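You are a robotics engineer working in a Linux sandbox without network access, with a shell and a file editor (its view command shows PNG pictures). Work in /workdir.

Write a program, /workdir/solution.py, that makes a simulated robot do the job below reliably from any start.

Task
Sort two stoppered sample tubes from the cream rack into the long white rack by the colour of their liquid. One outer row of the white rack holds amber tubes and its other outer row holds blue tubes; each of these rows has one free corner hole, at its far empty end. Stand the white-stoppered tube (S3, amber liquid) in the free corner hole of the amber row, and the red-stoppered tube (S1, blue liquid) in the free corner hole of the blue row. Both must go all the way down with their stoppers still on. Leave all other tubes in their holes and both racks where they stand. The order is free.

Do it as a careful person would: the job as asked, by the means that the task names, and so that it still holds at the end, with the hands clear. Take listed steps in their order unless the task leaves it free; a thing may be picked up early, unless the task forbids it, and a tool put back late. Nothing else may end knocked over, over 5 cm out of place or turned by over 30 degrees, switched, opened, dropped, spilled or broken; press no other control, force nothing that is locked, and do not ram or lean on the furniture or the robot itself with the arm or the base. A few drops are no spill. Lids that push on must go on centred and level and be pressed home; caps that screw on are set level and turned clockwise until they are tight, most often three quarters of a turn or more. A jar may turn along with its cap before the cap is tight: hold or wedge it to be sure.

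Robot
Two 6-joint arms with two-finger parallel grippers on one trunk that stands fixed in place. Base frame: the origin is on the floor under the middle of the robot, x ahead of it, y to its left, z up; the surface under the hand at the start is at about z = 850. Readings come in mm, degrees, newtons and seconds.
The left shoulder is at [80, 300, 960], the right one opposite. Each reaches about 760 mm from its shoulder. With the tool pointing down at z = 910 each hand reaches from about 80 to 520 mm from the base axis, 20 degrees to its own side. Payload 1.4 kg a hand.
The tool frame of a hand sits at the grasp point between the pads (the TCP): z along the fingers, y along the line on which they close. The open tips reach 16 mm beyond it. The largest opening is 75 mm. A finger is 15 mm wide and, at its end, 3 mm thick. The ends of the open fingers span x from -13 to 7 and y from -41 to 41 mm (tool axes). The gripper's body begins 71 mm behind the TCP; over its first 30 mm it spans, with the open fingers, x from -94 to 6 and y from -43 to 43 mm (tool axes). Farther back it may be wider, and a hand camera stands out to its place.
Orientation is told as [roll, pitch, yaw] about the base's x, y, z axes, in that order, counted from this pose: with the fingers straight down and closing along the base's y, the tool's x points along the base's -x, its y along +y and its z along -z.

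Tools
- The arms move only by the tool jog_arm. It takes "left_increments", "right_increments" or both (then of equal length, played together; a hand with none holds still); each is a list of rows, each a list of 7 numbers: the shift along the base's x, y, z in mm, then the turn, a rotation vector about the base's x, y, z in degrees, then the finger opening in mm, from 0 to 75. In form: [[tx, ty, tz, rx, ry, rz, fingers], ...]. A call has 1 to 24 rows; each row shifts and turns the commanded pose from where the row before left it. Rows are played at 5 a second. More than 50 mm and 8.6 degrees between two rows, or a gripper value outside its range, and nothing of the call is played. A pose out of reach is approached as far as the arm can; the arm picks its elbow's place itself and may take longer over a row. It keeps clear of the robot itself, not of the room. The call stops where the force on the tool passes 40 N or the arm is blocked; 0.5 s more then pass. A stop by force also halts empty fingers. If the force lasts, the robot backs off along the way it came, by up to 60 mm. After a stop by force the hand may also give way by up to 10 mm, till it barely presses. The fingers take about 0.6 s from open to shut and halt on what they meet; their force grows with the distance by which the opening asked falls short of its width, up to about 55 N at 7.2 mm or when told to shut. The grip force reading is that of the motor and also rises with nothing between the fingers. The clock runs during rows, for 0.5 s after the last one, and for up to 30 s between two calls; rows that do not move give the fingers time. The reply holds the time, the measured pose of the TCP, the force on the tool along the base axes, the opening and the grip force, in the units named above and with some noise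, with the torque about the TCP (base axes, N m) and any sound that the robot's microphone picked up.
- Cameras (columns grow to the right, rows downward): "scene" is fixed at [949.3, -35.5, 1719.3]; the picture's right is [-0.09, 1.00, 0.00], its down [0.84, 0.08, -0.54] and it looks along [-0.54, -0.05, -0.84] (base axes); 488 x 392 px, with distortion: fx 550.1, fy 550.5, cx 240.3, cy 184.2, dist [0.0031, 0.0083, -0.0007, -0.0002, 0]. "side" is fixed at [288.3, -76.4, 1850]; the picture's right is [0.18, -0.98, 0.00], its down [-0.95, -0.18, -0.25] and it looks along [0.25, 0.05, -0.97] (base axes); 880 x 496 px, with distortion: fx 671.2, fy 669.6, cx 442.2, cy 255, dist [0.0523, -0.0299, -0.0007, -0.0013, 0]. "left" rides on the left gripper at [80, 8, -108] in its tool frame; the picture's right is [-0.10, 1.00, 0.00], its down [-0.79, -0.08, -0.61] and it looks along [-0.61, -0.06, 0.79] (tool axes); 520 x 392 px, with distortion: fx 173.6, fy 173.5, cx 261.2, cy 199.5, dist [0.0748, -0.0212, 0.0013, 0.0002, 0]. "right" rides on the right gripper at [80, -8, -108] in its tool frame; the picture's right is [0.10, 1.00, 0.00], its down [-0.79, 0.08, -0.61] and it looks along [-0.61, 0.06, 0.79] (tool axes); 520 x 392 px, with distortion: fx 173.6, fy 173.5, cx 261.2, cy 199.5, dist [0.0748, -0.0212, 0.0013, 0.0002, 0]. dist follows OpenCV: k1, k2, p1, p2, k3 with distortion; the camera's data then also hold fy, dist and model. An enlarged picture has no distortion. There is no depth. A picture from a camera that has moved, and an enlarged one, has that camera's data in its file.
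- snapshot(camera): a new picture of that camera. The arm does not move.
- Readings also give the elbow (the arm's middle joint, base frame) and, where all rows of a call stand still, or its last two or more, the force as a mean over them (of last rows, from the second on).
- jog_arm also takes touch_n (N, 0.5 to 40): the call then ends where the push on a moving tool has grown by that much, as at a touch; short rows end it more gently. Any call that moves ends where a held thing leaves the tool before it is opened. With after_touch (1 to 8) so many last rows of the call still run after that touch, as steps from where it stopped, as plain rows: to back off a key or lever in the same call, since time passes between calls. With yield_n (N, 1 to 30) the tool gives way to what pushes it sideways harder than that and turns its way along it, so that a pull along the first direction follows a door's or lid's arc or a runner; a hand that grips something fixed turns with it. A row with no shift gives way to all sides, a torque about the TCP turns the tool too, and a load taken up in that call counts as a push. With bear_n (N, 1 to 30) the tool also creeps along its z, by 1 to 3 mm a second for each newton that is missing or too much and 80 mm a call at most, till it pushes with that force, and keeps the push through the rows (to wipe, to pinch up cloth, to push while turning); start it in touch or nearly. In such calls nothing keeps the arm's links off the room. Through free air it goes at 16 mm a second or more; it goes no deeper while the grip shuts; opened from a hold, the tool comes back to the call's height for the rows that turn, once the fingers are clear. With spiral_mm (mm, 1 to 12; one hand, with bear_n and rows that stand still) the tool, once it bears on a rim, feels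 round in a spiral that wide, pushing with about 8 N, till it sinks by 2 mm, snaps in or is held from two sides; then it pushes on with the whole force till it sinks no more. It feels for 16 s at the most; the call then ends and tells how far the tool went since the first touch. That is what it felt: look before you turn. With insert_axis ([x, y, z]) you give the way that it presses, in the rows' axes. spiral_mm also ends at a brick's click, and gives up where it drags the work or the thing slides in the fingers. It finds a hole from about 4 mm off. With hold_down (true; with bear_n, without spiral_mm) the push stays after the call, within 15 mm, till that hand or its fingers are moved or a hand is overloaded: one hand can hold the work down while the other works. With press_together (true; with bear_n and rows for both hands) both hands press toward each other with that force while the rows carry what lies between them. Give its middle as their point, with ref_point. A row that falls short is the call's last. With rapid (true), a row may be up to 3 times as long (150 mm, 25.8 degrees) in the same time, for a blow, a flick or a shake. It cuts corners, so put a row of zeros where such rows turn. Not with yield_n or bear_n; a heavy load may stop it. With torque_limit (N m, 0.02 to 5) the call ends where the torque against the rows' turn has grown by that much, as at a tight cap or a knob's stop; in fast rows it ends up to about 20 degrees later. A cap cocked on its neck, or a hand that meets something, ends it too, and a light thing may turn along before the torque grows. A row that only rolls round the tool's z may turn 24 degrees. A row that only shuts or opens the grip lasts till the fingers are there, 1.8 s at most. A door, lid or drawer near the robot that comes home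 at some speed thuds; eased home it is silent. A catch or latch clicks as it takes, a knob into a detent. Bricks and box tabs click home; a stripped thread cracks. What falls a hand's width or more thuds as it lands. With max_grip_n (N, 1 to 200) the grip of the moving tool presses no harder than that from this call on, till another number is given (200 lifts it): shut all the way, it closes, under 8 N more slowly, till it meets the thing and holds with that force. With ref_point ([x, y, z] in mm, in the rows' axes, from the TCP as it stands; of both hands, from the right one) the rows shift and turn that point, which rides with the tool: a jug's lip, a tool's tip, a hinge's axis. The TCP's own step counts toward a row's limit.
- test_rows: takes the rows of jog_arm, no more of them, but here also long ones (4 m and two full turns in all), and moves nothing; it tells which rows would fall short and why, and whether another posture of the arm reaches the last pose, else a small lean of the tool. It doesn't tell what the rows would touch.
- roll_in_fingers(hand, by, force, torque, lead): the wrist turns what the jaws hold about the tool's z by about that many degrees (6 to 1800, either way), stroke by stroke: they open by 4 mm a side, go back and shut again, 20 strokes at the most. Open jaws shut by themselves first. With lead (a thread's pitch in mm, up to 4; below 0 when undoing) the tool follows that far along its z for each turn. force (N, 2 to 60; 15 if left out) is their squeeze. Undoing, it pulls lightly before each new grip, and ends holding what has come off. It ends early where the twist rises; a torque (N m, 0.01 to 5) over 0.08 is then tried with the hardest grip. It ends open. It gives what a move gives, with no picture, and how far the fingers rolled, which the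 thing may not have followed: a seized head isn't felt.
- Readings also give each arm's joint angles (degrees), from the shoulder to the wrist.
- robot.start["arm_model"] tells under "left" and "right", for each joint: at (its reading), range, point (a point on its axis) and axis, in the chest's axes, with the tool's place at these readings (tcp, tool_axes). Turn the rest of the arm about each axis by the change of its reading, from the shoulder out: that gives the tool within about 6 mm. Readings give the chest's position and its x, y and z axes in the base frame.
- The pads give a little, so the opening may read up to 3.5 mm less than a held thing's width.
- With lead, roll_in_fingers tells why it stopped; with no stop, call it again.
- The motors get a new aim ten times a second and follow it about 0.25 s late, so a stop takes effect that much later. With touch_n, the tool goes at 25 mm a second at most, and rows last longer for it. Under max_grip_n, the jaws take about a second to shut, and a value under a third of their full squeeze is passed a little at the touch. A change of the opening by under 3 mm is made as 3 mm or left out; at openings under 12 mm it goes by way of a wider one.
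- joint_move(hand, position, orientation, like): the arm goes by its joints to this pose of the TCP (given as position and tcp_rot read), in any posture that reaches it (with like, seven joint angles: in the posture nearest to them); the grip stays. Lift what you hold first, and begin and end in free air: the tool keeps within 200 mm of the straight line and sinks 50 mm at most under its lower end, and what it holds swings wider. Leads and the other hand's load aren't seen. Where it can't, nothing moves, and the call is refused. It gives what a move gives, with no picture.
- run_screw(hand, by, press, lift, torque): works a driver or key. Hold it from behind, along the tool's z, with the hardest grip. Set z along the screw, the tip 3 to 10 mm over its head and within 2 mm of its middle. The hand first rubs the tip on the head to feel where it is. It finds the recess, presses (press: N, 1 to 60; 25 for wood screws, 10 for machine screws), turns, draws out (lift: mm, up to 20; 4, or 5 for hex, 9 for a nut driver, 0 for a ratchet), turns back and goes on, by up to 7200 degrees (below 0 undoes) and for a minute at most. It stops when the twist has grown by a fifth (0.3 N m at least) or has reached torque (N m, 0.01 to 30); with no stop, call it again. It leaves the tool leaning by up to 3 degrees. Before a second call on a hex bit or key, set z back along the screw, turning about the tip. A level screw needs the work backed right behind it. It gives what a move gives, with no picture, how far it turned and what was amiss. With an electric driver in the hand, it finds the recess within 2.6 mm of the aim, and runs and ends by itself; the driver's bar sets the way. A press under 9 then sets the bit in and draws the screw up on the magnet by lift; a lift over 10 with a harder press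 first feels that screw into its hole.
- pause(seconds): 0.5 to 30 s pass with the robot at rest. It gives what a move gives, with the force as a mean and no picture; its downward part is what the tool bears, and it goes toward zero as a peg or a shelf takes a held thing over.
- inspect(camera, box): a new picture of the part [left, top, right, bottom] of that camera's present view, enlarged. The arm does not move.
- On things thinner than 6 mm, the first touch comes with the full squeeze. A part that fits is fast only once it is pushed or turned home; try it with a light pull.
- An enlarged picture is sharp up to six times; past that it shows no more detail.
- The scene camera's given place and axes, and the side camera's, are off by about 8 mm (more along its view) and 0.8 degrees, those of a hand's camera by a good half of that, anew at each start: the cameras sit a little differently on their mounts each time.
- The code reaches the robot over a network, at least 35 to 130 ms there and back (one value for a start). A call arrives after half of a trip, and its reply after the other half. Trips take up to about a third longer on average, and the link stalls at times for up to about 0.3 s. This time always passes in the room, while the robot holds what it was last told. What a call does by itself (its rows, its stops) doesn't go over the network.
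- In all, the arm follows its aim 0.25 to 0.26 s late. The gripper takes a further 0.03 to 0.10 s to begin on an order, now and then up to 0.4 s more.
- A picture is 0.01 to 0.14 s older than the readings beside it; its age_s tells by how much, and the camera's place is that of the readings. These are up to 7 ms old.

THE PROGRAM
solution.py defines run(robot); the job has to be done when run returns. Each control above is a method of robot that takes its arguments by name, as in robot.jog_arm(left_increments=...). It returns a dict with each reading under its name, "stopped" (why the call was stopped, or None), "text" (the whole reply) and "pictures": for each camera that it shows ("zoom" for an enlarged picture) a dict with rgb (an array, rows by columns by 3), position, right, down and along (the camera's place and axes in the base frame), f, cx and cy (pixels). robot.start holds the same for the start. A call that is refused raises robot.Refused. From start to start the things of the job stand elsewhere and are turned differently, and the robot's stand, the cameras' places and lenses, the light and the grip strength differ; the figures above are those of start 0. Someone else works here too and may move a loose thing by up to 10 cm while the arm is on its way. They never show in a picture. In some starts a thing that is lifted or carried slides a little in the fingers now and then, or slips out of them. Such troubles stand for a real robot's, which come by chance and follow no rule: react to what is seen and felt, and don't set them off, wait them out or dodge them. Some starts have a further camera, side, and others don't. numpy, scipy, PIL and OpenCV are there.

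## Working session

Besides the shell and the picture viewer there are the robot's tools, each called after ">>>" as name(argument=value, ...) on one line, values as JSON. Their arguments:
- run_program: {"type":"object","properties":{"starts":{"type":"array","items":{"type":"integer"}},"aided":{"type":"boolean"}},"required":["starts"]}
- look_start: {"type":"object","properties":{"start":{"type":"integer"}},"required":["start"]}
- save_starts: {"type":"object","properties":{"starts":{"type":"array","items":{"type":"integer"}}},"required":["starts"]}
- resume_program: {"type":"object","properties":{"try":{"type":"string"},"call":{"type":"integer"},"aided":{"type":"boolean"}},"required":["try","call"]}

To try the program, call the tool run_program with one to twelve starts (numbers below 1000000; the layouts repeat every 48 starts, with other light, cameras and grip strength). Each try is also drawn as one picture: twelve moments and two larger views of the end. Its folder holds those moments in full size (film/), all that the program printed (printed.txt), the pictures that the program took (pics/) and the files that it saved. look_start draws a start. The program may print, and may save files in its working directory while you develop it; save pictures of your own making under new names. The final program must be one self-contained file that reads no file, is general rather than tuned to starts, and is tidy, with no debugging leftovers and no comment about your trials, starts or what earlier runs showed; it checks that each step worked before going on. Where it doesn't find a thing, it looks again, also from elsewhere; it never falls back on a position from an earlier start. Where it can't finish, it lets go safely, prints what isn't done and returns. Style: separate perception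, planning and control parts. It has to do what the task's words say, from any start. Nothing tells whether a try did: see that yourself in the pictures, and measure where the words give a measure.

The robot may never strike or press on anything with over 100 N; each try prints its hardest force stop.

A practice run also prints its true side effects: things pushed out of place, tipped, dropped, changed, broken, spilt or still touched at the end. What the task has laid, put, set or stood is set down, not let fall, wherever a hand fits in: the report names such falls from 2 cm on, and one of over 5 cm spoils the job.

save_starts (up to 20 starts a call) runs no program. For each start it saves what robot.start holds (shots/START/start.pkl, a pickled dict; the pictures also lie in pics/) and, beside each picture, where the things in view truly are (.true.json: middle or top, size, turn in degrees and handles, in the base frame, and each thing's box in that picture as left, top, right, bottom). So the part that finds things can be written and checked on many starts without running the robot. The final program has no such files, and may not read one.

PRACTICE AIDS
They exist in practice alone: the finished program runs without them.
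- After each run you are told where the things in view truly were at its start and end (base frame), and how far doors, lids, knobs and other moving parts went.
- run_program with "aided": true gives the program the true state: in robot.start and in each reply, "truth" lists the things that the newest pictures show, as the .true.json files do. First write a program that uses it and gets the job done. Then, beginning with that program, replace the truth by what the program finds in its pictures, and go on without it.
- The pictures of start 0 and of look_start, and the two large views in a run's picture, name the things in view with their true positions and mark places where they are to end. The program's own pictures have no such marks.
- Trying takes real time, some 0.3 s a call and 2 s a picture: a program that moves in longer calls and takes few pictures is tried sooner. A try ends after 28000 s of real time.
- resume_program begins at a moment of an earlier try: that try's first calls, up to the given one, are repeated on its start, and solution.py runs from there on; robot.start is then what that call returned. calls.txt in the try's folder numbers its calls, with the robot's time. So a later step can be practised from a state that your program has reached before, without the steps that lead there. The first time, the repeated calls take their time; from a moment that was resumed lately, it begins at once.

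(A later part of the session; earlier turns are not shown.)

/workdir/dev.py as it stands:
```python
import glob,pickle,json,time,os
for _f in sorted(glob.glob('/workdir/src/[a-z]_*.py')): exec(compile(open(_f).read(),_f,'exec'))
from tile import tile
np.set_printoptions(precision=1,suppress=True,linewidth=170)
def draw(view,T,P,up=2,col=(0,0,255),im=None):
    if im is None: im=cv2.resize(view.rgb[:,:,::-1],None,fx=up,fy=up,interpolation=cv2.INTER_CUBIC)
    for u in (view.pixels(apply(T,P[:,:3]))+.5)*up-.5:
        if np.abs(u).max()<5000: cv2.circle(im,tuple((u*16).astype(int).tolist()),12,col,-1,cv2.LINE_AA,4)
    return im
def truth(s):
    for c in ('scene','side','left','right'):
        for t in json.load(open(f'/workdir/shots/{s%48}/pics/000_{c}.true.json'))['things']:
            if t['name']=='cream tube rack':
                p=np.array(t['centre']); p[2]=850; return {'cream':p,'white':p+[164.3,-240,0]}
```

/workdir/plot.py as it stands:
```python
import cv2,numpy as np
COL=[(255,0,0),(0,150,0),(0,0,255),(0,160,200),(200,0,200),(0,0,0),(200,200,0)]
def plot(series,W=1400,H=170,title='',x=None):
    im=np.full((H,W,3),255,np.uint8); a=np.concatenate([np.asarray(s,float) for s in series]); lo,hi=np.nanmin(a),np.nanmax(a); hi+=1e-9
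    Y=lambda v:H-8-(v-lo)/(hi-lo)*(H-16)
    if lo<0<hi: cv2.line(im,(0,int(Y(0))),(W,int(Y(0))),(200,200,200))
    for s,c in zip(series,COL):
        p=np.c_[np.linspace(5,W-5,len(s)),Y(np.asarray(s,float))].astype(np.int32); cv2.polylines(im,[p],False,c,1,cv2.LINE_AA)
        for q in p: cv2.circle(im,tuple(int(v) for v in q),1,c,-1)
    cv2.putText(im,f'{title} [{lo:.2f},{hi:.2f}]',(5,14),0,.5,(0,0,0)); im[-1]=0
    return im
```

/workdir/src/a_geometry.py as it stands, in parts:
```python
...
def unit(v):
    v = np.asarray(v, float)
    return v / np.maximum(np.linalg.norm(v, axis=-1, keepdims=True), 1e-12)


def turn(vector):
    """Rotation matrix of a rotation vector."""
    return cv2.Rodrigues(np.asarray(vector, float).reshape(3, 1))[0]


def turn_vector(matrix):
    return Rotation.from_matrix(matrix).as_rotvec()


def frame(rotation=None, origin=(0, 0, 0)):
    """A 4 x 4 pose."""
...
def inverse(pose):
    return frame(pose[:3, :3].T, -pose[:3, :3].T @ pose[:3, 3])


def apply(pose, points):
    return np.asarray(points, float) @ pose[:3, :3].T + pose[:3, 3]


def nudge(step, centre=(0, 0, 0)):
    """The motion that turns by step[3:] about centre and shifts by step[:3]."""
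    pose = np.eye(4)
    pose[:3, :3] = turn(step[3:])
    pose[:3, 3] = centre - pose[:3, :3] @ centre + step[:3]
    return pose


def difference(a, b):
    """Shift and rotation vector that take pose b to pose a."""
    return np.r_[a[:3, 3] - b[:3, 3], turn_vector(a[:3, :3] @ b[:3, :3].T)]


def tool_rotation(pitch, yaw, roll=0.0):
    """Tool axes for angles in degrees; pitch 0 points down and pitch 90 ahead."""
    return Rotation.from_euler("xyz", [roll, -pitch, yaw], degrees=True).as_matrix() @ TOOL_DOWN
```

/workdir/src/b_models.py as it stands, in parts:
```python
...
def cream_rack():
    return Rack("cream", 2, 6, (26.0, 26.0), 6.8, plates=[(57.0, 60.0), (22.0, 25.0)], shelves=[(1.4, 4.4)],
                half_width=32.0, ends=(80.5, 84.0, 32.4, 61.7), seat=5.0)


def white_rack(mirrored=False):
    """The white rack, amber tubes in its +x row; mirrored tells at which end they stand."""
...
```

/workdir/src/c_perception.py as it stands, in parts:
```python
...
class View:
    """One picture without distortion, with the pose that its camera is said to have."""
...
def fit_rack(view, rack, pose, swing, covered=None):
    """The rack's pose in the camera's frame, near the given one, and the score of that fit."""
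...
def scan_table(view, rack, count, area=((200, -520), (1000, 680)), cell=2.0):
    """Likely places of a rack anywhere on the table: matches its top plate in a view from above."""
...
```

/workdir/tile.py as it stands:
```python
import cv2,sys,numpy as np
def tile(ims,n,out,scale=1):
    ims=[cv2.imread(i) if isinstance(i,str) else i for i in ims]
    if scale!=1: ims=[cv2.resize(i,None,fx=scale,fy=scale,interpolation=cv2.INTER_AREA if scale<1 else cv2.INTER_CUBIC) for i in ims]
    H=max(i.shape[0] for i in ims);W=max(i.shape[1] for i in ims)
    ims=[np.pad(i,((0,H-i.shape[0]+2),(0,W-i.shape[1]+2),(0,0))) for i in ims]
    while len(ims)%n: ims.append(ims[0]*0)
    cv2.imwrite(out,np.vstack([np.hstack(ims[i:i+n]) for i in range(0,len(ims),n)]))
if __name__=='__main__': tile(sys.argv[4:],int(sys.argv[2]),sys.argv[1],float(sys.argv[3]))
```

View /workdir/v/a.png

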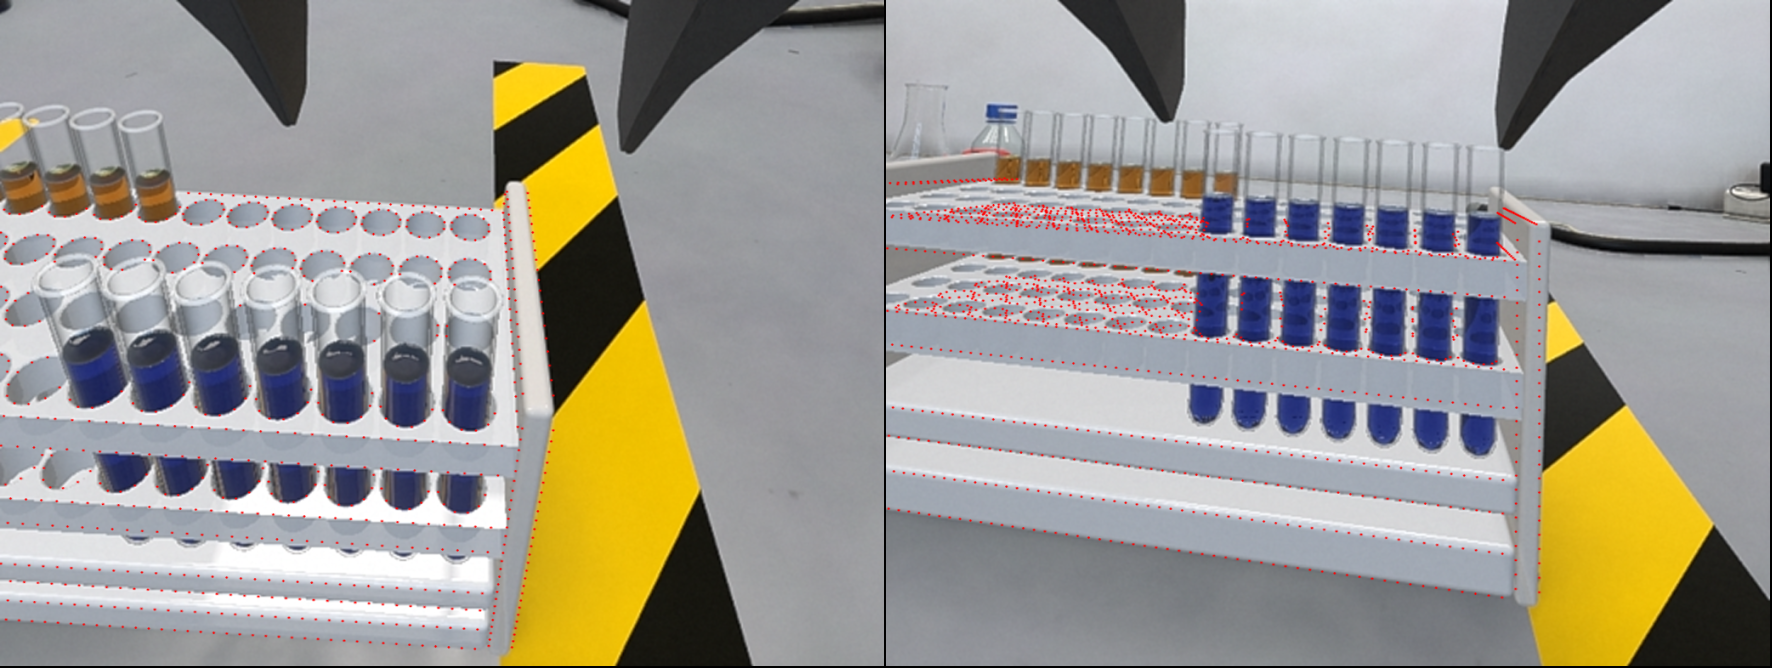

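```bash
cd /workdir; cat > src/d_kinematics.py <<'E'


# ----------------------------------------------------------------------------- planning

class Chain:
    """Kinematics of one arm, from the model that the robot gives."""

    def __init__(self, start, hand):
        model = start["arm_model"][hand]
        chest = frame(np.array(start["chest axes"]).T, start["chest position"])
        self.used = [i for i, (low, high) in enumerate(model["range"]) if high > low]
        self.home = np.radians(model["at"])[self.used]
        self.limits = np.radians(model["range"])[self.used]
        self.points = apply(chest, model["point"])[self.used]
        self.axes = unit(np.array(model["axis"])[self.used] @ chest[:3, :3].T)
        self.tool = chest @ frame(np.array(model["tool_axes"]).T, model["tcp"])
        self.base = self.points[0] * (1, 1, 0)

    def forward(self, joints):
        """The tool's pose, the Jacobian, and a point on each joint's axis."""
        pose, points, axes = np.eye(4), np.empty((6, 3)), np.empty((6, 3))
        for i, angle in enumerate(joints - self.home):
            points[i], axes[i] = apply(pose, self.points[i]), pose[:3, :3] @ self.axes[i]
            pose = pose @ nudge(np.r_[0, 0, 0, self.axes[i] * angle], self.points[i])
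        pose = pose @ self.tool
        return pose, np.r_[np.cross(axes, pose[:3, 3] - points).T, axes.T], points

    def pose(self, joints):
        return self.forward(joints)[0]

    def solve(self, pose, joints):
        """Joint angles for a pose, from a first guess, and how far (mm) they fall short of it."""
        weights = np.repeat([1.0, 200.0], 3)
        low, high = self.limits.T + [[0.03], [-0.03]]
        low[2] = STRAIGHTEST_ELBOW
        for _ in range(40):
            reached, jacobian, _ = self.forward(joints)
            error = difference(pose, reached) * weights
            if np.abs(error).max() < 0.02:
                break
            jacobian = jacobian * weights[:, None]
            step = np.linalg.solve(jacobian.T @ jacobian + 4 * np.eye(6), jacobian.T @ error)
            moved = np.clip(joints + step * min(1, 0.4 / np.abs(step).max()), low, high)
            if np.abs(moved - joints).max() < 1e-5:
                break
            joints = moved
        return joints, np.linalg.norm(error)

    def bearing(self, point):
        """Direction (degrees) of a point from the arm's upright axis."""
        return np.degrees(np.arctan2(point[1] - self.base[1], point[0] - self.base[0]))

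    def sweep(self, a, b, shift=25.0, swing=5.0):
        """Poses from a (left out) to b, on an arc round the arm's upright axis."""
        spins = [nudge(np.r_[0, 0, 0, np.radians(self.bearing(pose[:3, 3])) * UP], self.base) for pose in (a, b)]
        near, far = inverse(spins[0]) @ a, inverse(spins[1]) @ b
        whole, local = difference(b, a), difference(far, near)
        spin = turn_vector(spins[1][:3, :3] @ spins[0][:3, :3].T)
        count = int(np.ceil(max(np.linalg.norm(whole[:3]) / shift, np.degrees(np.linalg.norm(whole[3:])) / swing, 1)))
        return [nudge(np.r_[0, 0, 0, spin * t], self.base) @ spins[0] @ nudge(local * t, near[:3, 3]) @ near
                for t in np.arange(1, count + 1) / count]


STRAIGHTEST_ELBOW = np.radians(20.0)
E
cat > src/f_control.py <<'E'


# ----------------------------------------------------------------------------- control

class Trouble(Exception):
    """A step didn't work out."""


class Arm:
    """Drives one arm, making up for the dead band that friction gives each joint."""

    DEAD_BAND = np.radians([0.25, 0.75, 0.85, 0.65, 0.5, 0.45])

    def __init__(self, robot, hand):
        self.robot, self.hand = robot, hand
        self.chain = Chain(robot.start, hand)
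        self.lead = np.zeros(6)     # how far each joint's command is ahead of the joint
        self.opening = 75.0
        self.read(robot.start)

    def read(self, reply):
        roll, pitch, yaw = reply[self.hand + "_tcp_rot"]
        self.pose = frame(tool_rotation(-pitch, yaw, roll), reply[self.hand + "_position"])
        self.joints = np.radians(reply[self.hand + "_joint angles"])[self.chain.used]
        reached, jacobian, _ = self.chain.forward(self.joints)
        weights = np.repeat([1 / 0.06, 1 / 5e-4], 3)
        jacobian = jacobian * weights[:, None]
        self.joints += np.linalg.solve(jacobian.T @ jacobian + np.eye(6) / 5e-4 ** 2,
                                       jacobian.T @ (difference(self.pose, reached) * weights))
        self.width = reply[self.hand + "_gripper_width"]
        self.force = np.array(reply[self.hand + "_wrist_force"])

    def play(self, commands, **options):
        """Sends joint commands as rows of one call and reads where the arm got to."""
        poses = [self.chain.pose(joints) for joints in [self.joints + self.lead, *commands]]
        steps = [difference(b, a) for a, b in zip(poses, poses[1:])]
        rows = [[*map(float, step[:3]), *map(float, np.degrees(step[3:])), float(self.opening)] for step in steps]
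        reply = self.robot.jog_arm(**{self.hand + "_increments": rows}, **options)
        self.read(reply)
        self.strain = commands[-1] - self.joints
        self.lead = np.clip(self.strain, -1.5 * self.DEAD_BAND, 1.5 * self.DEAD_BAND)
        if reply["stopped"]:
            self.lead = np.zeros(6)
            raise Trouble(f"the {self.hand} arm was stopped: {reply['stopped']}")

    def follow(self, poses, idle=0.1, **options):
        """Goes through poses (as they read). A joint with less than idle degrees to go is left at rest."""
        commands, joints, lead = [], self.joints, self.lead
        for pose in poses:
            wanted = self.chain.solve(pose, joints)[0]
            moving = np.abs(wanted - joints) > np.radians(idle)
            lead = np.where(moving, np.sign(wanted - joints) * self.DEAD_BAND, 0.7 * lead)
            joints = np.where(moving, wanted, joints)
            commands.append(joints + lead)
        for first in range(0, len(commands), 24):
            self.play(commands[first:first + 24], **options)
E
cat > exp3.py <<'E'
import pickle,time
def run(robot):
    np.set_printoptions(precision=1,suppress=True,linewidth=150)
    out=[];ctl=[]
    arms={h:Arm(robot,h) for h in('left','right')}
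    v=View(robot.start['pictures']['side'])
    racks={'cream':cream_rack(),'white':white_rack()}
    W={k:scan_table(v,r,1)[0][1] for k,r in racks.items()}
    if W['white'][0,0]<0: W['white']=W['white']@frame(turn(np.pi*UP))
    def go(a,pose): a.follow(a.chain.sweep(a.pose,pose))
    def shot(a,name,tag,zoom=2):
        r=robot.inspect(camera=a.hand,box=[130*0+100,0,420,240])
        out.append(dict(tag=tag,hand=a.hand,rack=name,pic=r['pictures']['zoom'],pose=a.pose,q=a.joints,lead=a.lead,W=W[name]))
    def look(target,dist,elev,az,off=14):
        e,a=np.radians([elev,az]); v=np.array([np.cos(e)*np.cos(a),np.cos(e)*np.sin(a),-np.sin(e)])
        R=tool_rotation(90-elev-off,az); return frame(R,np.array(target)-dist*v-R@[80,0,-108])
    for a in arms.values():
        go(a,frame(a.pose[:3,:3],a.pose[:3,3]+[0,0,90]))
        go(a,frame(tool_rotation(45,0),a.chain.base+[330,0,1100]))
    rng=np.random.default_rng(1)
    for h,name,off in (('right','white',[0,-40,90]),('right','cream',[0,0,50]),('left','cream',[0,0,50]),('left','white',[0,40,90])):
        a=arms[h]; P=W[name][:3,3]+off; az=a.chain.bearing(P)
        for i,(d,e,da) in enumerate([(250,38,0),(210,42,0),(300,25,0),(260,30,15),(260,30,-15)]):
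            pose=look(P,d,e+(6 if name=='cream' else 0),az+da)
            if a.chain.solve(pose,a.joints)[1]>.5 or pose[2,3]<(1030 if name=='white' else 1000): print('skip',h,name,i);continue
            go(a,pose); shot(a,name,'big')
            if i==0 and name=='white' and h=='right':
                for dv in ([0,4,0],[0,-8,0],[0,8,0],[0,-4,0],[6,0,0],[-12,0,0],[12,0,0],[-6,0,0],[0,0,8],[0,0,-16],[0,0,16],[0,0,-8]):
                    pose=frame(None,dv)@pose
                    for k in range(4):
                        a.follow([pose]); ctl.append(np.r_[k,difference(a.pose,pose)*np.repeat([1,57.3],3)])
                    shot(a,name,'small')
        go(a,frame(tool_rotation(45,0),a.chain.base+[330,0,1100]))
    a=arms['right']
    go(a,frame(tool_rotation(88,-15),a.chain.base+[700*.966,-700*.259,1100]))
    for k in range(3): a.follow([frame(tool_rotation(88,-15),a.chain.base+[700*.966,-700*.259,1100])])
    print(a.pose[:3,3],np.degrees(a.joints),np.degrees(a.lead))
    print(robot.test_rows(right_increments=[[96.6,-25.9,0,0,0,0,75]])['text'][-200:])
    c=a.chain.pose(a.joints+a.lead); pts=a.chain.forward(a.joints+a.lead)[2]; print('model short',np.linalg.norm(pts[3]+[96.6,-25.9,0]-pts[1])-516.2)
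    pickle.dump((out,ctl,robot.start['arm_model']),open('out.pkl','wb'))
E
cat > mk.sh <<'E'
#!/bin/bash
cd /workdir; cat src/[a-z]_*.py $@ > solution.py; python3 -m py_compile solution.py
E
chmod +x mk.sh; ./mk.sh exp3.py
```

```text
(no output)
```

>>> run_program(starts=[8,11])

```text
start 8: the program ran to its end; ended at 96 s after 103 calls; force stops 0; side effects: none; picture: runs/006_start8/film.png
truly, at the start (base frame, mm): sample tube middle [437.0, 156.0, 905.0], turned -90.0 degrees; white rack back row hole 15 top [647.0, -204.0, 887.0], turned -90.0 degrees; sample tube middle [437.0, 208.0, 905.0], turned -90.0 degrees; white rack front row hole 1 top [581.0, 8.0, 887.0], turned -90.0 degrees; tube stopper middle [437.0, 208.0, 957.0], turned -90.0 degrees; glass test tube middle [462.0, 181.0, 905.0], turned -90.0 degrees; tube stopper middle [437.0, 156.0, 957.0], turned -90.0 degrees; cream tube rack middle [450.0, 142.0, 881.0], turned -90.0 degrees; glass test tube middle [462.0, 130.0, 905.0], turned -90.0 degrees; glass test tube middle [583.0, -204.0, 937.0], turned -90.0 degrees; glass test tube middle [583.0, -189.0, 937.0], turned -90.0 degrees; blank tube middle [437.0, 78.0, 905.0], turned -90.0 degrees; glass test tube middle [583.0, -174.0, 937.0], turned -90.0 degrees; glass test tube middle [583.0, -159.0, 937.0], turned -90.0 degrees; glass test tube middle [582.0, -143.0, 937.0], turned -90.0 degrees; glass test tube middle [582.0, -128.0, 937.0], turned -90.0 degrees
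truly, at the end (base frame, mm): sample tube middle [437.0, 156.0, 905.0], turned -90.0 degrees; white rack back row hole 15 top [647.0, -204.0, 887.0], turned -90.0 degrees; sample tube middle [437.0, 208.0, 905.0], turned -90.0 degrees; white rack front row hole 1 top [581.0, 8.0, 887.0], turned -90.0 degrees; tube stopper middle [437.0, 208.0, 957.0], turned -90.0 degrees; tube stopper middle [437.0, 156.0, 957.0], turned -90.0 degrees; controller power switch middle [637.0, -544.0, 913.0], turned to -9.0 degrees (shut -9.0, open 9.0); glass test tube middle [462.0, 181.0, 905.0], turned -90.0 degrees; controller test button middle [635.0, -609.0, 909.0], slid to -0.0 (shut 0.0, open 2.0); glass test tube middle [462.0, 130.0, 905.0], turned -90.0 degrees; controller reset button middle [633.0, -654.0, 909.0], slid to -0.0 (shut 0.0, open 2.0); cream tube rack middle [450.0, 142.0, 881.0], turned -90.0 degrees; blank tube middle [437.0, 78.0, 905.0], turned -90.0 degrees; grey controller box middle [821.0, -721.0, 925.0], turned -91.0 degrees; controller mode selector middle [622.0, -739.0, 901.0], turned to 0.0 degrees (shut 0.0, open 60.0); glass test tube middle [583.0, -204.0, 937.0], turned -90.0 degrees
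truly, parts that move: controller power switch turns from -9 (shut) to 9 (open) degrees: -9 at the start, -9 to -9 on the way, -9 at the end; controller test button slides from 0 (shut) to 2 (open) mm: -0 at the start, -0 to -0 on the way, -0 at the end; controller reset button slides from 0 (shut) to 2 (open) mm: -0 at the start, -0 to -0 on the way, -0 at the end; controller mode selector turns from 0 (shut) to 60 (open) degrees: 0 at the start, 0 to 0 on the way, 0 at the end
skip right white 1
skip right cream 1
skip left cream 1
skip left white 0
skip left white 1
[ 736.4 -479.5 1101.5] [-14.9  45.8  55.8  -9.6  89.9  -0.3] [-0.2  0.8 -0.6  0.4 -0.4 -0. ]
right hand would fall short: row 1 (row 1: the arm is stretched; short by 64.0 mm and 0.0 degrees; no clear posture reaches the last pose from here)
model short 60.02128008280249

start 11: the program ran to its end; ended at 94 s after 101 calls; force stops 0; side effects: none; picture: runs/006_start11/film.png
truly, at the start (base frame, mm): sample tube middle [437.0, 215.0, 905.0], turned -90.0 degrees; white rack back row hole 15 top [647.0, -146.0, 887.0], turned -90.0 degrees; sample tube middle [437.0, 267.0, 905.0], turned -90.0 degrees; white rack front row hole 1 top [581.0, 66.0, 887.0], turned -90.0 degrees; tube stopper middle [437.0, 267.0, 957.0], turned -90.0 degrees; glass test tube middle [462.0, 240.0, 905.0], turned -90.0 degrees; tube stopper middle [437.0, 215.0, 957.0], turned -90.0 degrees; cream tube rack middle [450.0, 201.0, 881.0], turned -90.0 degrees; glass test tube middle [462.0, 189.0, 905.0], turned -90.0 degrees; blank tube middle [437.0, 137.0, 905.0], turned -90.0 degrees; glass test tube middle [583.0, -146.0, 937.0], turned -90.0 degrees; glass test tube middle [583.0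, -131.0, 937.0], turned -90.0 degrees; glass test tube middle [583.0, -116.0, 937.0], turned -90.0 degrees; glass test tube middle [583.0, -101.0, 937.0], turned -90.0 degrees; glass test tube middle [582.0, -85.0, 937.0], turned -90.0 degrees; glass test tube middle [582.0, -70.0, 937.0], turned -90.0 degrees
truly, at the end (base frame, mm): sample tube middle [437.0, 215.0, 905.0], turned -90.0 degrees; white rack back row hole 15 top [647.0, -146.0, 887.0], turned -90.0 degrees; sample tube middle [437.0, 267.0, 905.0], turned -90.0 degrees; white rack front row hole 1 top [581.0, 66.0, 887.0], turned -90.0 degrees; tube stopper middle [437.0, 267.0, 957.0], turned -90.0 degrees; tube stopper middle [437.0, 215.0, 957.0], turned -90.0 degrees; glass test tube middle [462.0, 240.0, 905.0], turned -90.0 degrees; glass test tube middle [462.0, 189.0, 905.0], turned -90.0 degrees; cream tube rack middle [450.0, 201.0, 881.0], turned -90.0 degrees; blank tube middle [437.0, 137.0, 905.0], turned -90.0 degrees; controller power switch middle [637.0, -644.0, 913.0], turned to -9.0 degrees (shut -9.0, open 9.0); controller test button middle [635.0, -709.0, 909.0], slid to -0.0 (shut 0.0, open 2.0); controller reset button middle [633.0, -754.0, 909.0], slid to -0.0 (shut 0.0, open 2.0); vortex mixer speed dial middle [578.0, 548.0, 883.0], turned to 0.0 degrees (shut 0.0, open 140.0); grey controller box middle [821.0, -821.0, 925.0], turned -91.0 degrees; thin white wire middle [1042.0, -661.0, 929.0]
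truly, parts that move: controller power switch turns from -9 (shut) to 9 (open) degrees: -9 at the start, -9 to -9 on the way, -9 at the end; controller test button slides from 0 (shut) to 2 (open) mm: -0 at the start, -0 to -0 on the way, -0 at the end; controller reset button slides from 0 (shut) to 2 (open) mm: -0 at the start, -0 to -0 on the way, -0 at the end; vortex mixer speed dial turns from 0 (shut) to 140 (open) degrees: 0 at the start, 0 to 0 on the way, 0 at the end
skip right white 1
skip right cream 0
skip right cream 1
skip left cream 1
skip left white 0
skip left white 1
[ 735.6 -481.4 1101.4] [-15.   45.7  55.9  -9.5  89.9  -0. ] [ 0.1  0.7 -0.7  0.3  0.3 -0. ]
right hand would fall short: row 1 (row 1: the arm is stretched; short by 63.0 mm and 0.0 degrees; no clear posture reaches the last pose from here)
model short 59.849016103593044
```

```bash
cd /workdir; cat > an3.py <<'E'
from dev import *
import sys
for s in (8,11):
    out,ctl,am=pickle.load(open(f'runs/006_start{s}/out.pkl','rb')); tr=truth(s); res=[]
    ctl=np.array(ctl)
    for k in range(4): print('ctl',k,np.round(np.sqrt((ctl[ctl[:,0]==k,1:]**2).mean(0)),2).tolist())
    for o in out:
        v=View(o['pic']); rack=white_rack() if o['rack']=='white' else cream_rack(); W=frame(turn(np.radians(.4)*UP*(o['rack']=='white')),tr[rack.name])
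        T,sc=fit_rack(v,rack,inverse(v.pose)@W,0.12)
        true=W@inverse(T)@inverse(v.pose)@o['pose']
        d=difference(true,o['pose']); o['true']=true; o['T']=T; o['score']=sc
        print(o['tag'],o['hand'][0],o['rack'][0],f'{sc:.2f}',d[:3],np.degrees(d[3:]),'q',np.degrees(o['q']).round().astype(int),'lead',np.sign(o['lead']).astype(int))
    pickle.dump((out,am),open(f'cal{s}.pkl','wb'))
E
python3 an3.py
```

```text
ctl 0 [1.2, 1.22, 2.7, 0.19, 0.36, 0.31]
ctl 1 [1.45, 1.43, 3.14, 0.31, 0.49, 0.19]
ctl 2 [1.69, 1.17, 3.33, 0.29, 0.58, 0.3]
ctl 3 [1.49, 1.48, 2.5, 0.32, 0.45, 0.36]
big r w 1.10 [3.6 2.9 3.7] [ 0.6 -2.  -1.2] q [16 33 50 60 90  0] lead [ 1  1 -1  1 -1 -1]
small r w 1.10 [3.7 3.4 3.5] [ 0.6 -2.  -1.2] q [16 34 48 60 91  1] lead [ 1  1  1 -1 -1  1]
small r w 1.10 [3.8 3.5 3.7] [ 0.6 -2.  -1.2] q [15 33 48 61 90 -1] lead [ 1  1  1 -1  1 -1]
small r w 1.10 [3.4 5.5 3.2] [ 0.6 -2.  -0.9] q [16 34 48 61 91  1] lead [-1  1  1  1  1  1]
small r w 1.11 [3.1 5.4 3.5] [ 0.6 -2.  -1. ] q [16 34 47 61 90  0] lead [-1  1  1 -1  1 -1]
small r w 1.10 [3.2 5.3 2.9] [ 0.6 -1.9 -1. ] q [16 36 44 62 90 -1] lead [-1 -1  1  1  1 -1]
small r w 1.09 [3.5 5.5 3.4] [ 0.6 -2.  -1. ] q [16 31 51 60 90  0] lead [-1 -1  1 -1 -1 -1]
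small r w 1.10 [3.7 4.7 2.8] [ 0.5 -1.9 -1.1] q [16 35 46 61 90  0] lead [-1 -1  1  1 -1 -1]
small r w 1.11 [3.7 3.3 3.5] [ 0.5 -1.9 -1.2] q [16 33 48 60 89  0] lead [ 1  1 -1  1  1 -1]
small r w 1.11 [3.1 5.5 3.4] [ 0.5 -2.  -1. ] q [16 35 44 63 90  0] lead [ 1  1 -1  1 -1 -1]
small r w 1.08 [4.1 2.7 3. ] [ 0.5 -1.9 -1.3] q [16 33 52 58 90  0] lead [ 1  1  1 -1 -1 -1]
small r w 1.10 [4.  3.2 3.1] [ 0.6 -1.9 -1.3] q [16 35 44 63 90  0] lead [ 1 -1  1 -1 -1 -1]
small r w 1.10 [3.2 5.4 3.1] [ 0.6 -1.9 -1. ] q [16 33 48 60 91  0] lead [-1 -1  1 -1  1 -1]
big r w 1.01 [1.8 2.4 7.3] [ 0.9 -2.  -1. ] q [16  2 96 30 90  0] lead [-1 -1  1 -1 -1  1]
big r w 1.01 [1.6 5.4 5.3] [ 0.6 -1.8 -1. ] q [  9  19  74  42  74 -15] lead [-1  1 -1  1 -1 -1]
big r w 1.07 [3.  2.6 5.8] [ 0.8 -2.1 -1.1] q [ 22  20  74  42 106  16] lead [ 1  1 -1  1  1  1]
big r c 0.84 [ 1.9 14.5 14. ] [ 2.8 -3.3 -1.4] q [48 53 20 76 90  0] lead [ 1 -1  1 -1 -1  1]
big r c 0.76 [ -7.4   2.9 -13.2] [-0.8  0.3 -1.3] q [48 12 89 34 90  0] lead [ 1 -1 -1  1  1  1]
big r c 0.85 [-4.4 11.2  1.3] [ 0.8 -1.7 -1.3] q [ 43  29  64  48  77 -16] lead [-1  1 -1  1 -1 -1]
big r c 0.80 [-0.8  8.9  1.3] [ 1.2 -1.4 -1.2] q [ 53  30  63  49 103  16] lead [1 1 1 1 1 1]
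big l c 0.81 [ 5.9  0.5 -2.3] [-0.3  0.1  0.4] q [22  2 96 51 90  0] lead [ 1  1 -1  1 -1 -1]
big l c 0.73 [ 5.8  0.9 -0.5] [-0.4  0.1  0.1] q [ 22 -25 121  39  90   0] lead [-1 -1  1 -1 -1 -1]
big l c 0.79 [ 5.9  2.1 -1.1] [-0.5  0.1 -0.1] q [ 30  -8 108  42 105  18] lead [ 1  1 -1  1  1  1]
big l c 0.80 [ 4.8 -3.1 -1.1] [-0.   0.2  0.3] q [ 14  -8 108  42  76 -18] lead [-1  1 -1  1 -1 -1]
big l w 1.02 [ 5.8 -2.3 -0.8] [-0.   0.3  0.6] q [33 22 72 34 90  0] lead [ 1  1 -1 -1 -1 -1]
big l w 1.07 [ 6.5 -0.1 -2.1] [-0.1  0.2  0.5] q [ 39  49  26  61 105  15] lead [1 1 1 1 1 1]
big l w 0.97 [ 4.2 -5.9 -2.5] [0.1 0.4 0.6] q [ 28  49  28  60  75 -15] lead [-1  1 -1  1 -1 -1]
ctl 0 [2.0, 1.15, 4.79, 0.43, 0.88, 0.25]
ctl 1 [2.48, 1.13, 8.57, 0.58, 1.36, 0.19]
ctl 2 [2.19, 1.82, 7.77, 0.58, 1.18, 0.27]
ctl 3 [1.69, 1.86, 8.52, 0.49, 1.13, 0.22]
big r w 1.04 [ -2.2  -4.9 -14.2] [-1.4  3.4  1.5] q [22 41 37 65 90  0] lead [ 1  1 -1  1 -1 -1]
small r w 1.04 [ -2.8  -3.9 -13.6] [-1.4  3.2  1.6] q [22 42 34 66 90  0] lead [-1 -1 -1 -1 -1 -1]
small r w 1.04 [ -2.6  -2.7 -12.9] [-1.2  3.2  1.7] q [21 41 36 67 90 -1] lead [-1 -1  1 -1  1 -1]
small r w 1.04 [ -2.9  -3.4 -13.6] [-1.3  3.3  1.7] q [22 43 33 67 91  0] lead [-1 -1  1 -1  1 -1]
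small r w 1.06 [ -2.8  -3.9 -13.1] [-1.5  3.1  1.5] q [22 42 32 67 90  0] lead [-1  1  1 -1 -1  1]
small r w 1.06 [ -3.6  -6.  -14.1] [-1.4  3.   1.4] q [22 46 25 70 90  0] lead [-1 -1  1 -1 -1  1]
small r w 1.04 [ -2.1  -3.9 -13.3] [-1.3  3.3  1.6] q [22 39 39 64 90  0] lead [-1 -1 -1  1 -1  1]
small r w 1.03 [ -3.2  -6.2 -13.6] [-1.3  3.2  1.4] q [21 46 28 70 90  0] lead [ 1 -1  1 -1 -1 -1]
small r w 1.02 [ -2.8  -3.3 -12.6] [-1.3  3.2  1.5] q [21 42 37 65 90  0] lead [-1 -1 -1  1 -1 -1]
small r w 1.06 [-2.9 -3.1 -9.8] [-1.1  2.4  1.6] q [21 45 28 70 90  0] lead [-1  1 -1  1 -1 -1]
small r w 1.03 [ -1.6  -5.8 -12.4] [-1.4  3.1  1.3] q [22 40 40 62 90  0] lead [ 1  1 -1  1 -1 -1]
small r w 1.05 [ -4.2  -3.4 -13.9] [-1.3  3.2  1.6] q [21 45 27 70 90  0] lead [-1  1  1 -1 -1 -1]
small r w 1.05 [ -2.   -5.4 -13.6] [-1.4  3.2  1.4] q [22 42 34 66 90  0] lead [ 1 -1  1 -1  1  1]
big r w 0.92 [ 1.6 -2.1 -9.6] [-1.3  2.2  1.9] q [21  7 91 30 90  0] lead [-1 -1  1 -1 -1 -1]
big r w 0.92 [ -1.2  -2.6 -12.5] [-1.   2.9  1.6] q [ 15  25  67  45  75 -15] lead [-1  1 -1  1 -1 -1]
big r w 0.99 [  0.4  -4.9 -14.8] [-1.8  3.3  1.7] q [ 28  25  67  44 106  15] lead [-1  1 -1  1 -1  1]
big r c 0.78 [  2.3 -10.4 -20.5] [-3.6  1.9  1.7] q [52 23 73 39 90  0] lead [-1  1 -1  1 -1 -1]
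big r c 0.81 [  0.9 -10.1 -19.5] [-3.1  1.9  1.5] q [ 47  45  39  58  77 -15] lead [-1  1 -1  1 -1 -1]
big r c 0.79 [  3.1 -12.4 -19.9] [-3.8  2.   1.6] q [ 57  46  36  59 103  16] lead [ 1  1 -1  1  1  1]
big l c 0.80 [-7.7  8.9 -4.2] [-2.6  4.6  2.6] q [14 -2 99 50 90  0] lead [ 1  1 -1 -1 -1 -1]
big l c 0.75 [-7.2  6.4 -9. ] [-2.8  4.7  1.6] q [ 15 -28 122  41  91   0] lead [-1 -1  1 -1 -1  1]
big l c 0.77 [-7.5  8.2 -7.6] [-1.9  4.   2.2] q [ 23 -12 111  43 105  19] lead [ 1  1 -1  1  1  1]
big l c 0.80 [-7.5  5.7 -5.4] [-3.3  4.8  2. ] q [  5 -12 111  43  75 -19] lead [-1  1 -1  1 -1 -1]
big l w 0.85 [ -3.9  14.1 -11.9] [-1.   5.6  1.5] q [28 15 82 32 90  0] lead [ 1  1 -1 -1  1 -1]
big l w 0.94 [ -4.   14.8 -10.2] [-0.7  4.7  1.8] q [ 34  35  51  50 105  15] lead [ 1  1  1 -1  1  1]
big l w 0.75 [ -0.9  12.7 -11.3] [-1.7  6.   0.5] q [ 22  34  52  49  75 -15] lead [-1  1 -1  1 -1 -1]
```

```bash
cd /workdir; cat > exp4.py <<'E'
import pickle,time
def run(robot):
    a=Arm(robot,'right'); log=[]
    def go(a,pose): a.follow(a.chain.sweep(a.pose,pose))
    go(a,frame(a.pose[:3,:3],a.pose[:3,3]+[0,0,90]))
    go(a,frame(tool_rotation(60,0),a.chain.base+[600,0,1100]))
    C=[a.joints+a.lead]
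    def send(dqs,tag):
        rows=[]
        for dq in dqs:
            n=C[0]+np.radians(dq); st=difference(a.chain.pose(n),a.chain.pose(C[0])); C[0]=n
            rows.append([*map(float,st[:3]),*map(float,np.degrees(st[3:])),75])
        r=robot.jog_arm(right_increments=rows); a.read(r); log.append((tag,C[0].copy(),a.joints.copy(),r['time_s'],a.force))
    sc=np.array([.5,1,1,1,1,1])*np.array([1,1,-1,1,1,1])
    for sg,n in((1,25),(-1,45),(1,35)):
        for i in range(n): send([sg*.08*sc],'fine')
    for i in range(8): send([0*sc],'rest')
    for amp in (.3,.6,1.2):
        for sg in (-1,-1,-1,-1,-1,1,1,1,1,1): send([sg*amp*sc],'step')
    for amp in (.6,1.2,2.4):
        for sg in (-1,-1,-1,1,1,1): send([sg*amp*sc/6]*6,'ramp')
    for k in range(12):
        off=[.5,.5,-.5,-.5,-.2,.2,.2,-.2,.1,.1,-.1,-.1][k]
        amps=np.array([0,1.2,-1.1,1,-.9,.8,-.7,.6,-.5,.4,-.3,.2,0]); d=np.diff(amps); d[0]+=off
        send([x*sc for x in d],'dither')
    pickle.dump(log,open('out.pkl','wb'))
E
./mk.sh exp4.py
```

```text
(no output)
```

>>> run_program(starts=[11])

```text
start 11: the program ran to its end; ended at 183 s after 175 calls; force stops 0; side effects: none; picture: runs/007_start11/film.png
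truly, at the start (base frame, mm): sample tube middle [437.0, 215.0, 905.0], turned -90.0 degrees; white rack back row hole 15 top [647.0, -146.0, 887.0], turned -90.0 degrees; sample tube middle [437.0, 267.0, 905.0], turned -90.0 degrees; white rack front row hole 1 top [581.0, 66.0, 887.0], turned -90.0 degrees; tube stopper middle [437.0, 267.0, 957.0], turned -90.0 degrees; glass test tube middle [462.0, 240.0, 905.0], turned -90.0 degrees; tube stopper middle [437.0, 215.0, 957.0], turned -90.0 degrees; cream tube rack middle [450.0, 201.0, 881.0], turned -90.0 degrees; glass test tube middle [462.0, 189.0, 905.0], turned -90.0 degrees; blank tube middle [437.0, 137.0, 905.0], turned -90.0 degrees; glass test tube middle [583.0, -146.0, 937.0], turned -90.0 degrees; glass test tube middle [583.0, -131.0, 937.0], turned -90.0 degrees; glass test tube middle [583.0, -116.0, 937.0], turned -90.0 degrees; glass test tube middle [583.0, -101.0, 937.0], turned -90.0 degrees; glass test tube middle [582.0, -85.0, 937.0], turned -90.0 degrees; glass test tube middle [582.0, -70.0, 937.0], turned -90.0 degrees
truly, at the end (base frame, mm): sample tube middle [437.0, 215.0, 905.0], turned -90.0 degrees; white rack back row hole 15 top [647.0, -146.0, 887.0], turned -90.0 degrees; sample tube middle [437.0, 267.0, 905.0], turned -90.0 degrees; white rack front row hole 1 top [581.0, 66.0, 887.0], turned -90.0 degrees; tube stopper middle [437.0, 267.0, 957.0], turned -90.0 degrees; glass test tube middle [462.0, 240.0, 905.0], turned -90.0 degrees; tube stopper middle [437.0, 215.0, 957.0], turned -90.0 degrees; cream tube rack middle [450.0, 201.0, 881.0], turned -90.0 degrees; glass test tube middle [462.0, 189.0, 905.0], turned -90.0 degrees; blank tube middle [437.0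, 137.0, 905.0], turned -90.0 degrees; glass test tube middle [583.0, -146.0, 937.0], turned -90.0 degrees; glass test tube middle [583.0, -131.0, 937.0], turned -90.0 degrees; glass test tube middle [583.0, -116.0, 937.0], turned -90.0 degrees; glass test tube middle [583.0, -101.0, 937.0], turned -90.0 degrees; glass test tube middle [582.0, -85.0, 937.0], turned -90.0 degrees; glass test tube middle [582.0, -70.0, 937.0], turned -90.0 degrees
```

```bash
cd /workdir; python3 - <<'E'
from dev import *
from plot import *
log=pickle.load(open(sorted(glob.glob('runs/*_start11/out.pkl'))[-1],'rb'))
qc=np.degrees([l[1] for l in log]);q=np.degrees([l[2] for l in log])
cv2.imwrite('v/a.png',np.vstack([plot([np.clip(qc[:,j]-qc[0,j],-2.5,2.5),np.clip(q[:,j]-qc[0,j],-2.5,2.5),q[:,j]-qc[:,j]],title='J%d'%(j+1),W=1500,H=210) for j in range(5)]))
E
```

```text
(no output)
```

View /workdir/v/a.png

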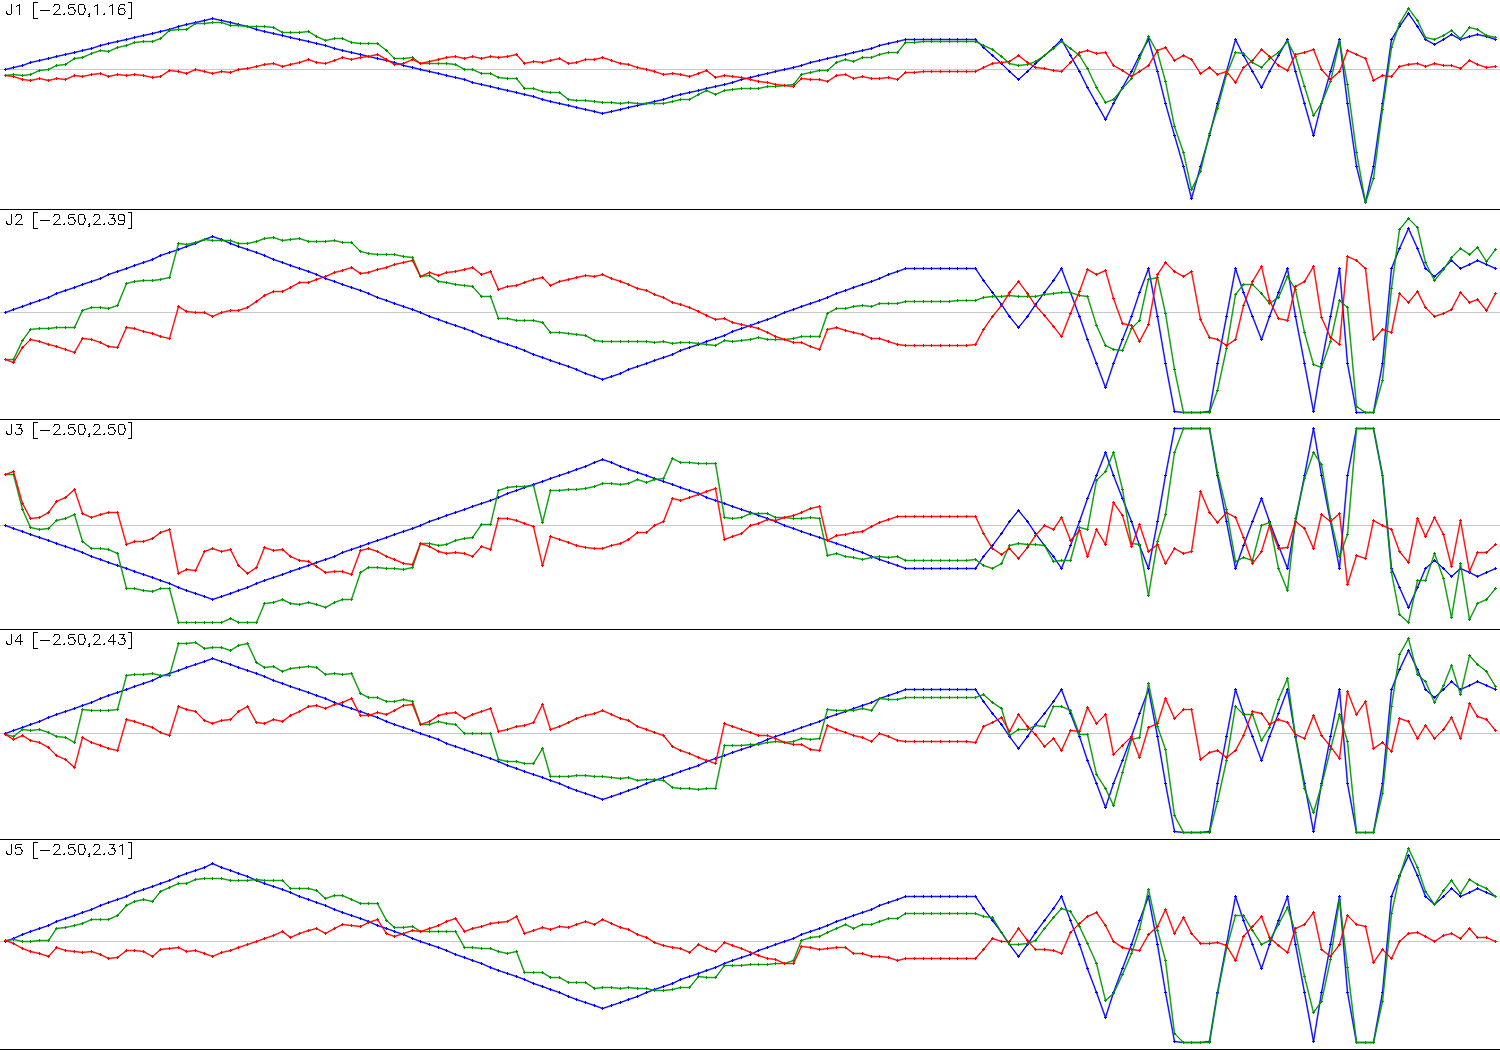

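```bash
cd /workdir; python3 - <<'E'
from dev import *
from plot import *
log=pickle.load(open(sorted(glob.glob('runs/*_start11/out.pkl'))[-1],'rb'))
ch=Chain(pickle.load(open('shots/11/start.pkl','rb')),'right')
P0=ch.pose(log[0][1]); tip=inverse(P0)@frame(None,P0[:3,3]-[0,0,90])
k=np.repeat([1,57.3],3)
C=np.array([difference(ch.pose(l[1])@tip,P0@tip)*k for l in log]);M=np.array([difference(ch.pose(l[2])@tip,P0@tip)*k for l in log])
cv2.imwrite('v/a.png',np.vstack([plot([np.clip(C[:,j],-m,m),np.clip(M[:,j],-m,m),M[:,j]-C[:,j]],title=t,W=1500,H=200) for j,t,m in ((0,'tip x',10),(1,'tip y',10),(2,'z',12),(4,'pitch',3))]))
print(np.round(M[-12:]-C[-12:],1)[:,[0,1,2,4]].T)
E
```

```text
[[ 0.6  1.6  0.4  0.1 -0.   0.2  1.3  0.6  0.3  0.3  0.5  1.5]
 [ 0.8  0.3  0.8  0.3  1.3  0.6  0.3  0.1  1.1  1.   0.2  0.3]
 [-1.2  3.3 -6.4  0.1  0.1  1.7  5.7 -5.7  3.8  0.5  3.4 -1.4]
 [ 0.2 -0.4  0.6  0.  -0.  -0.2 -0.6  0.5 -0.2  0.1 -0.3  0.1]]
```

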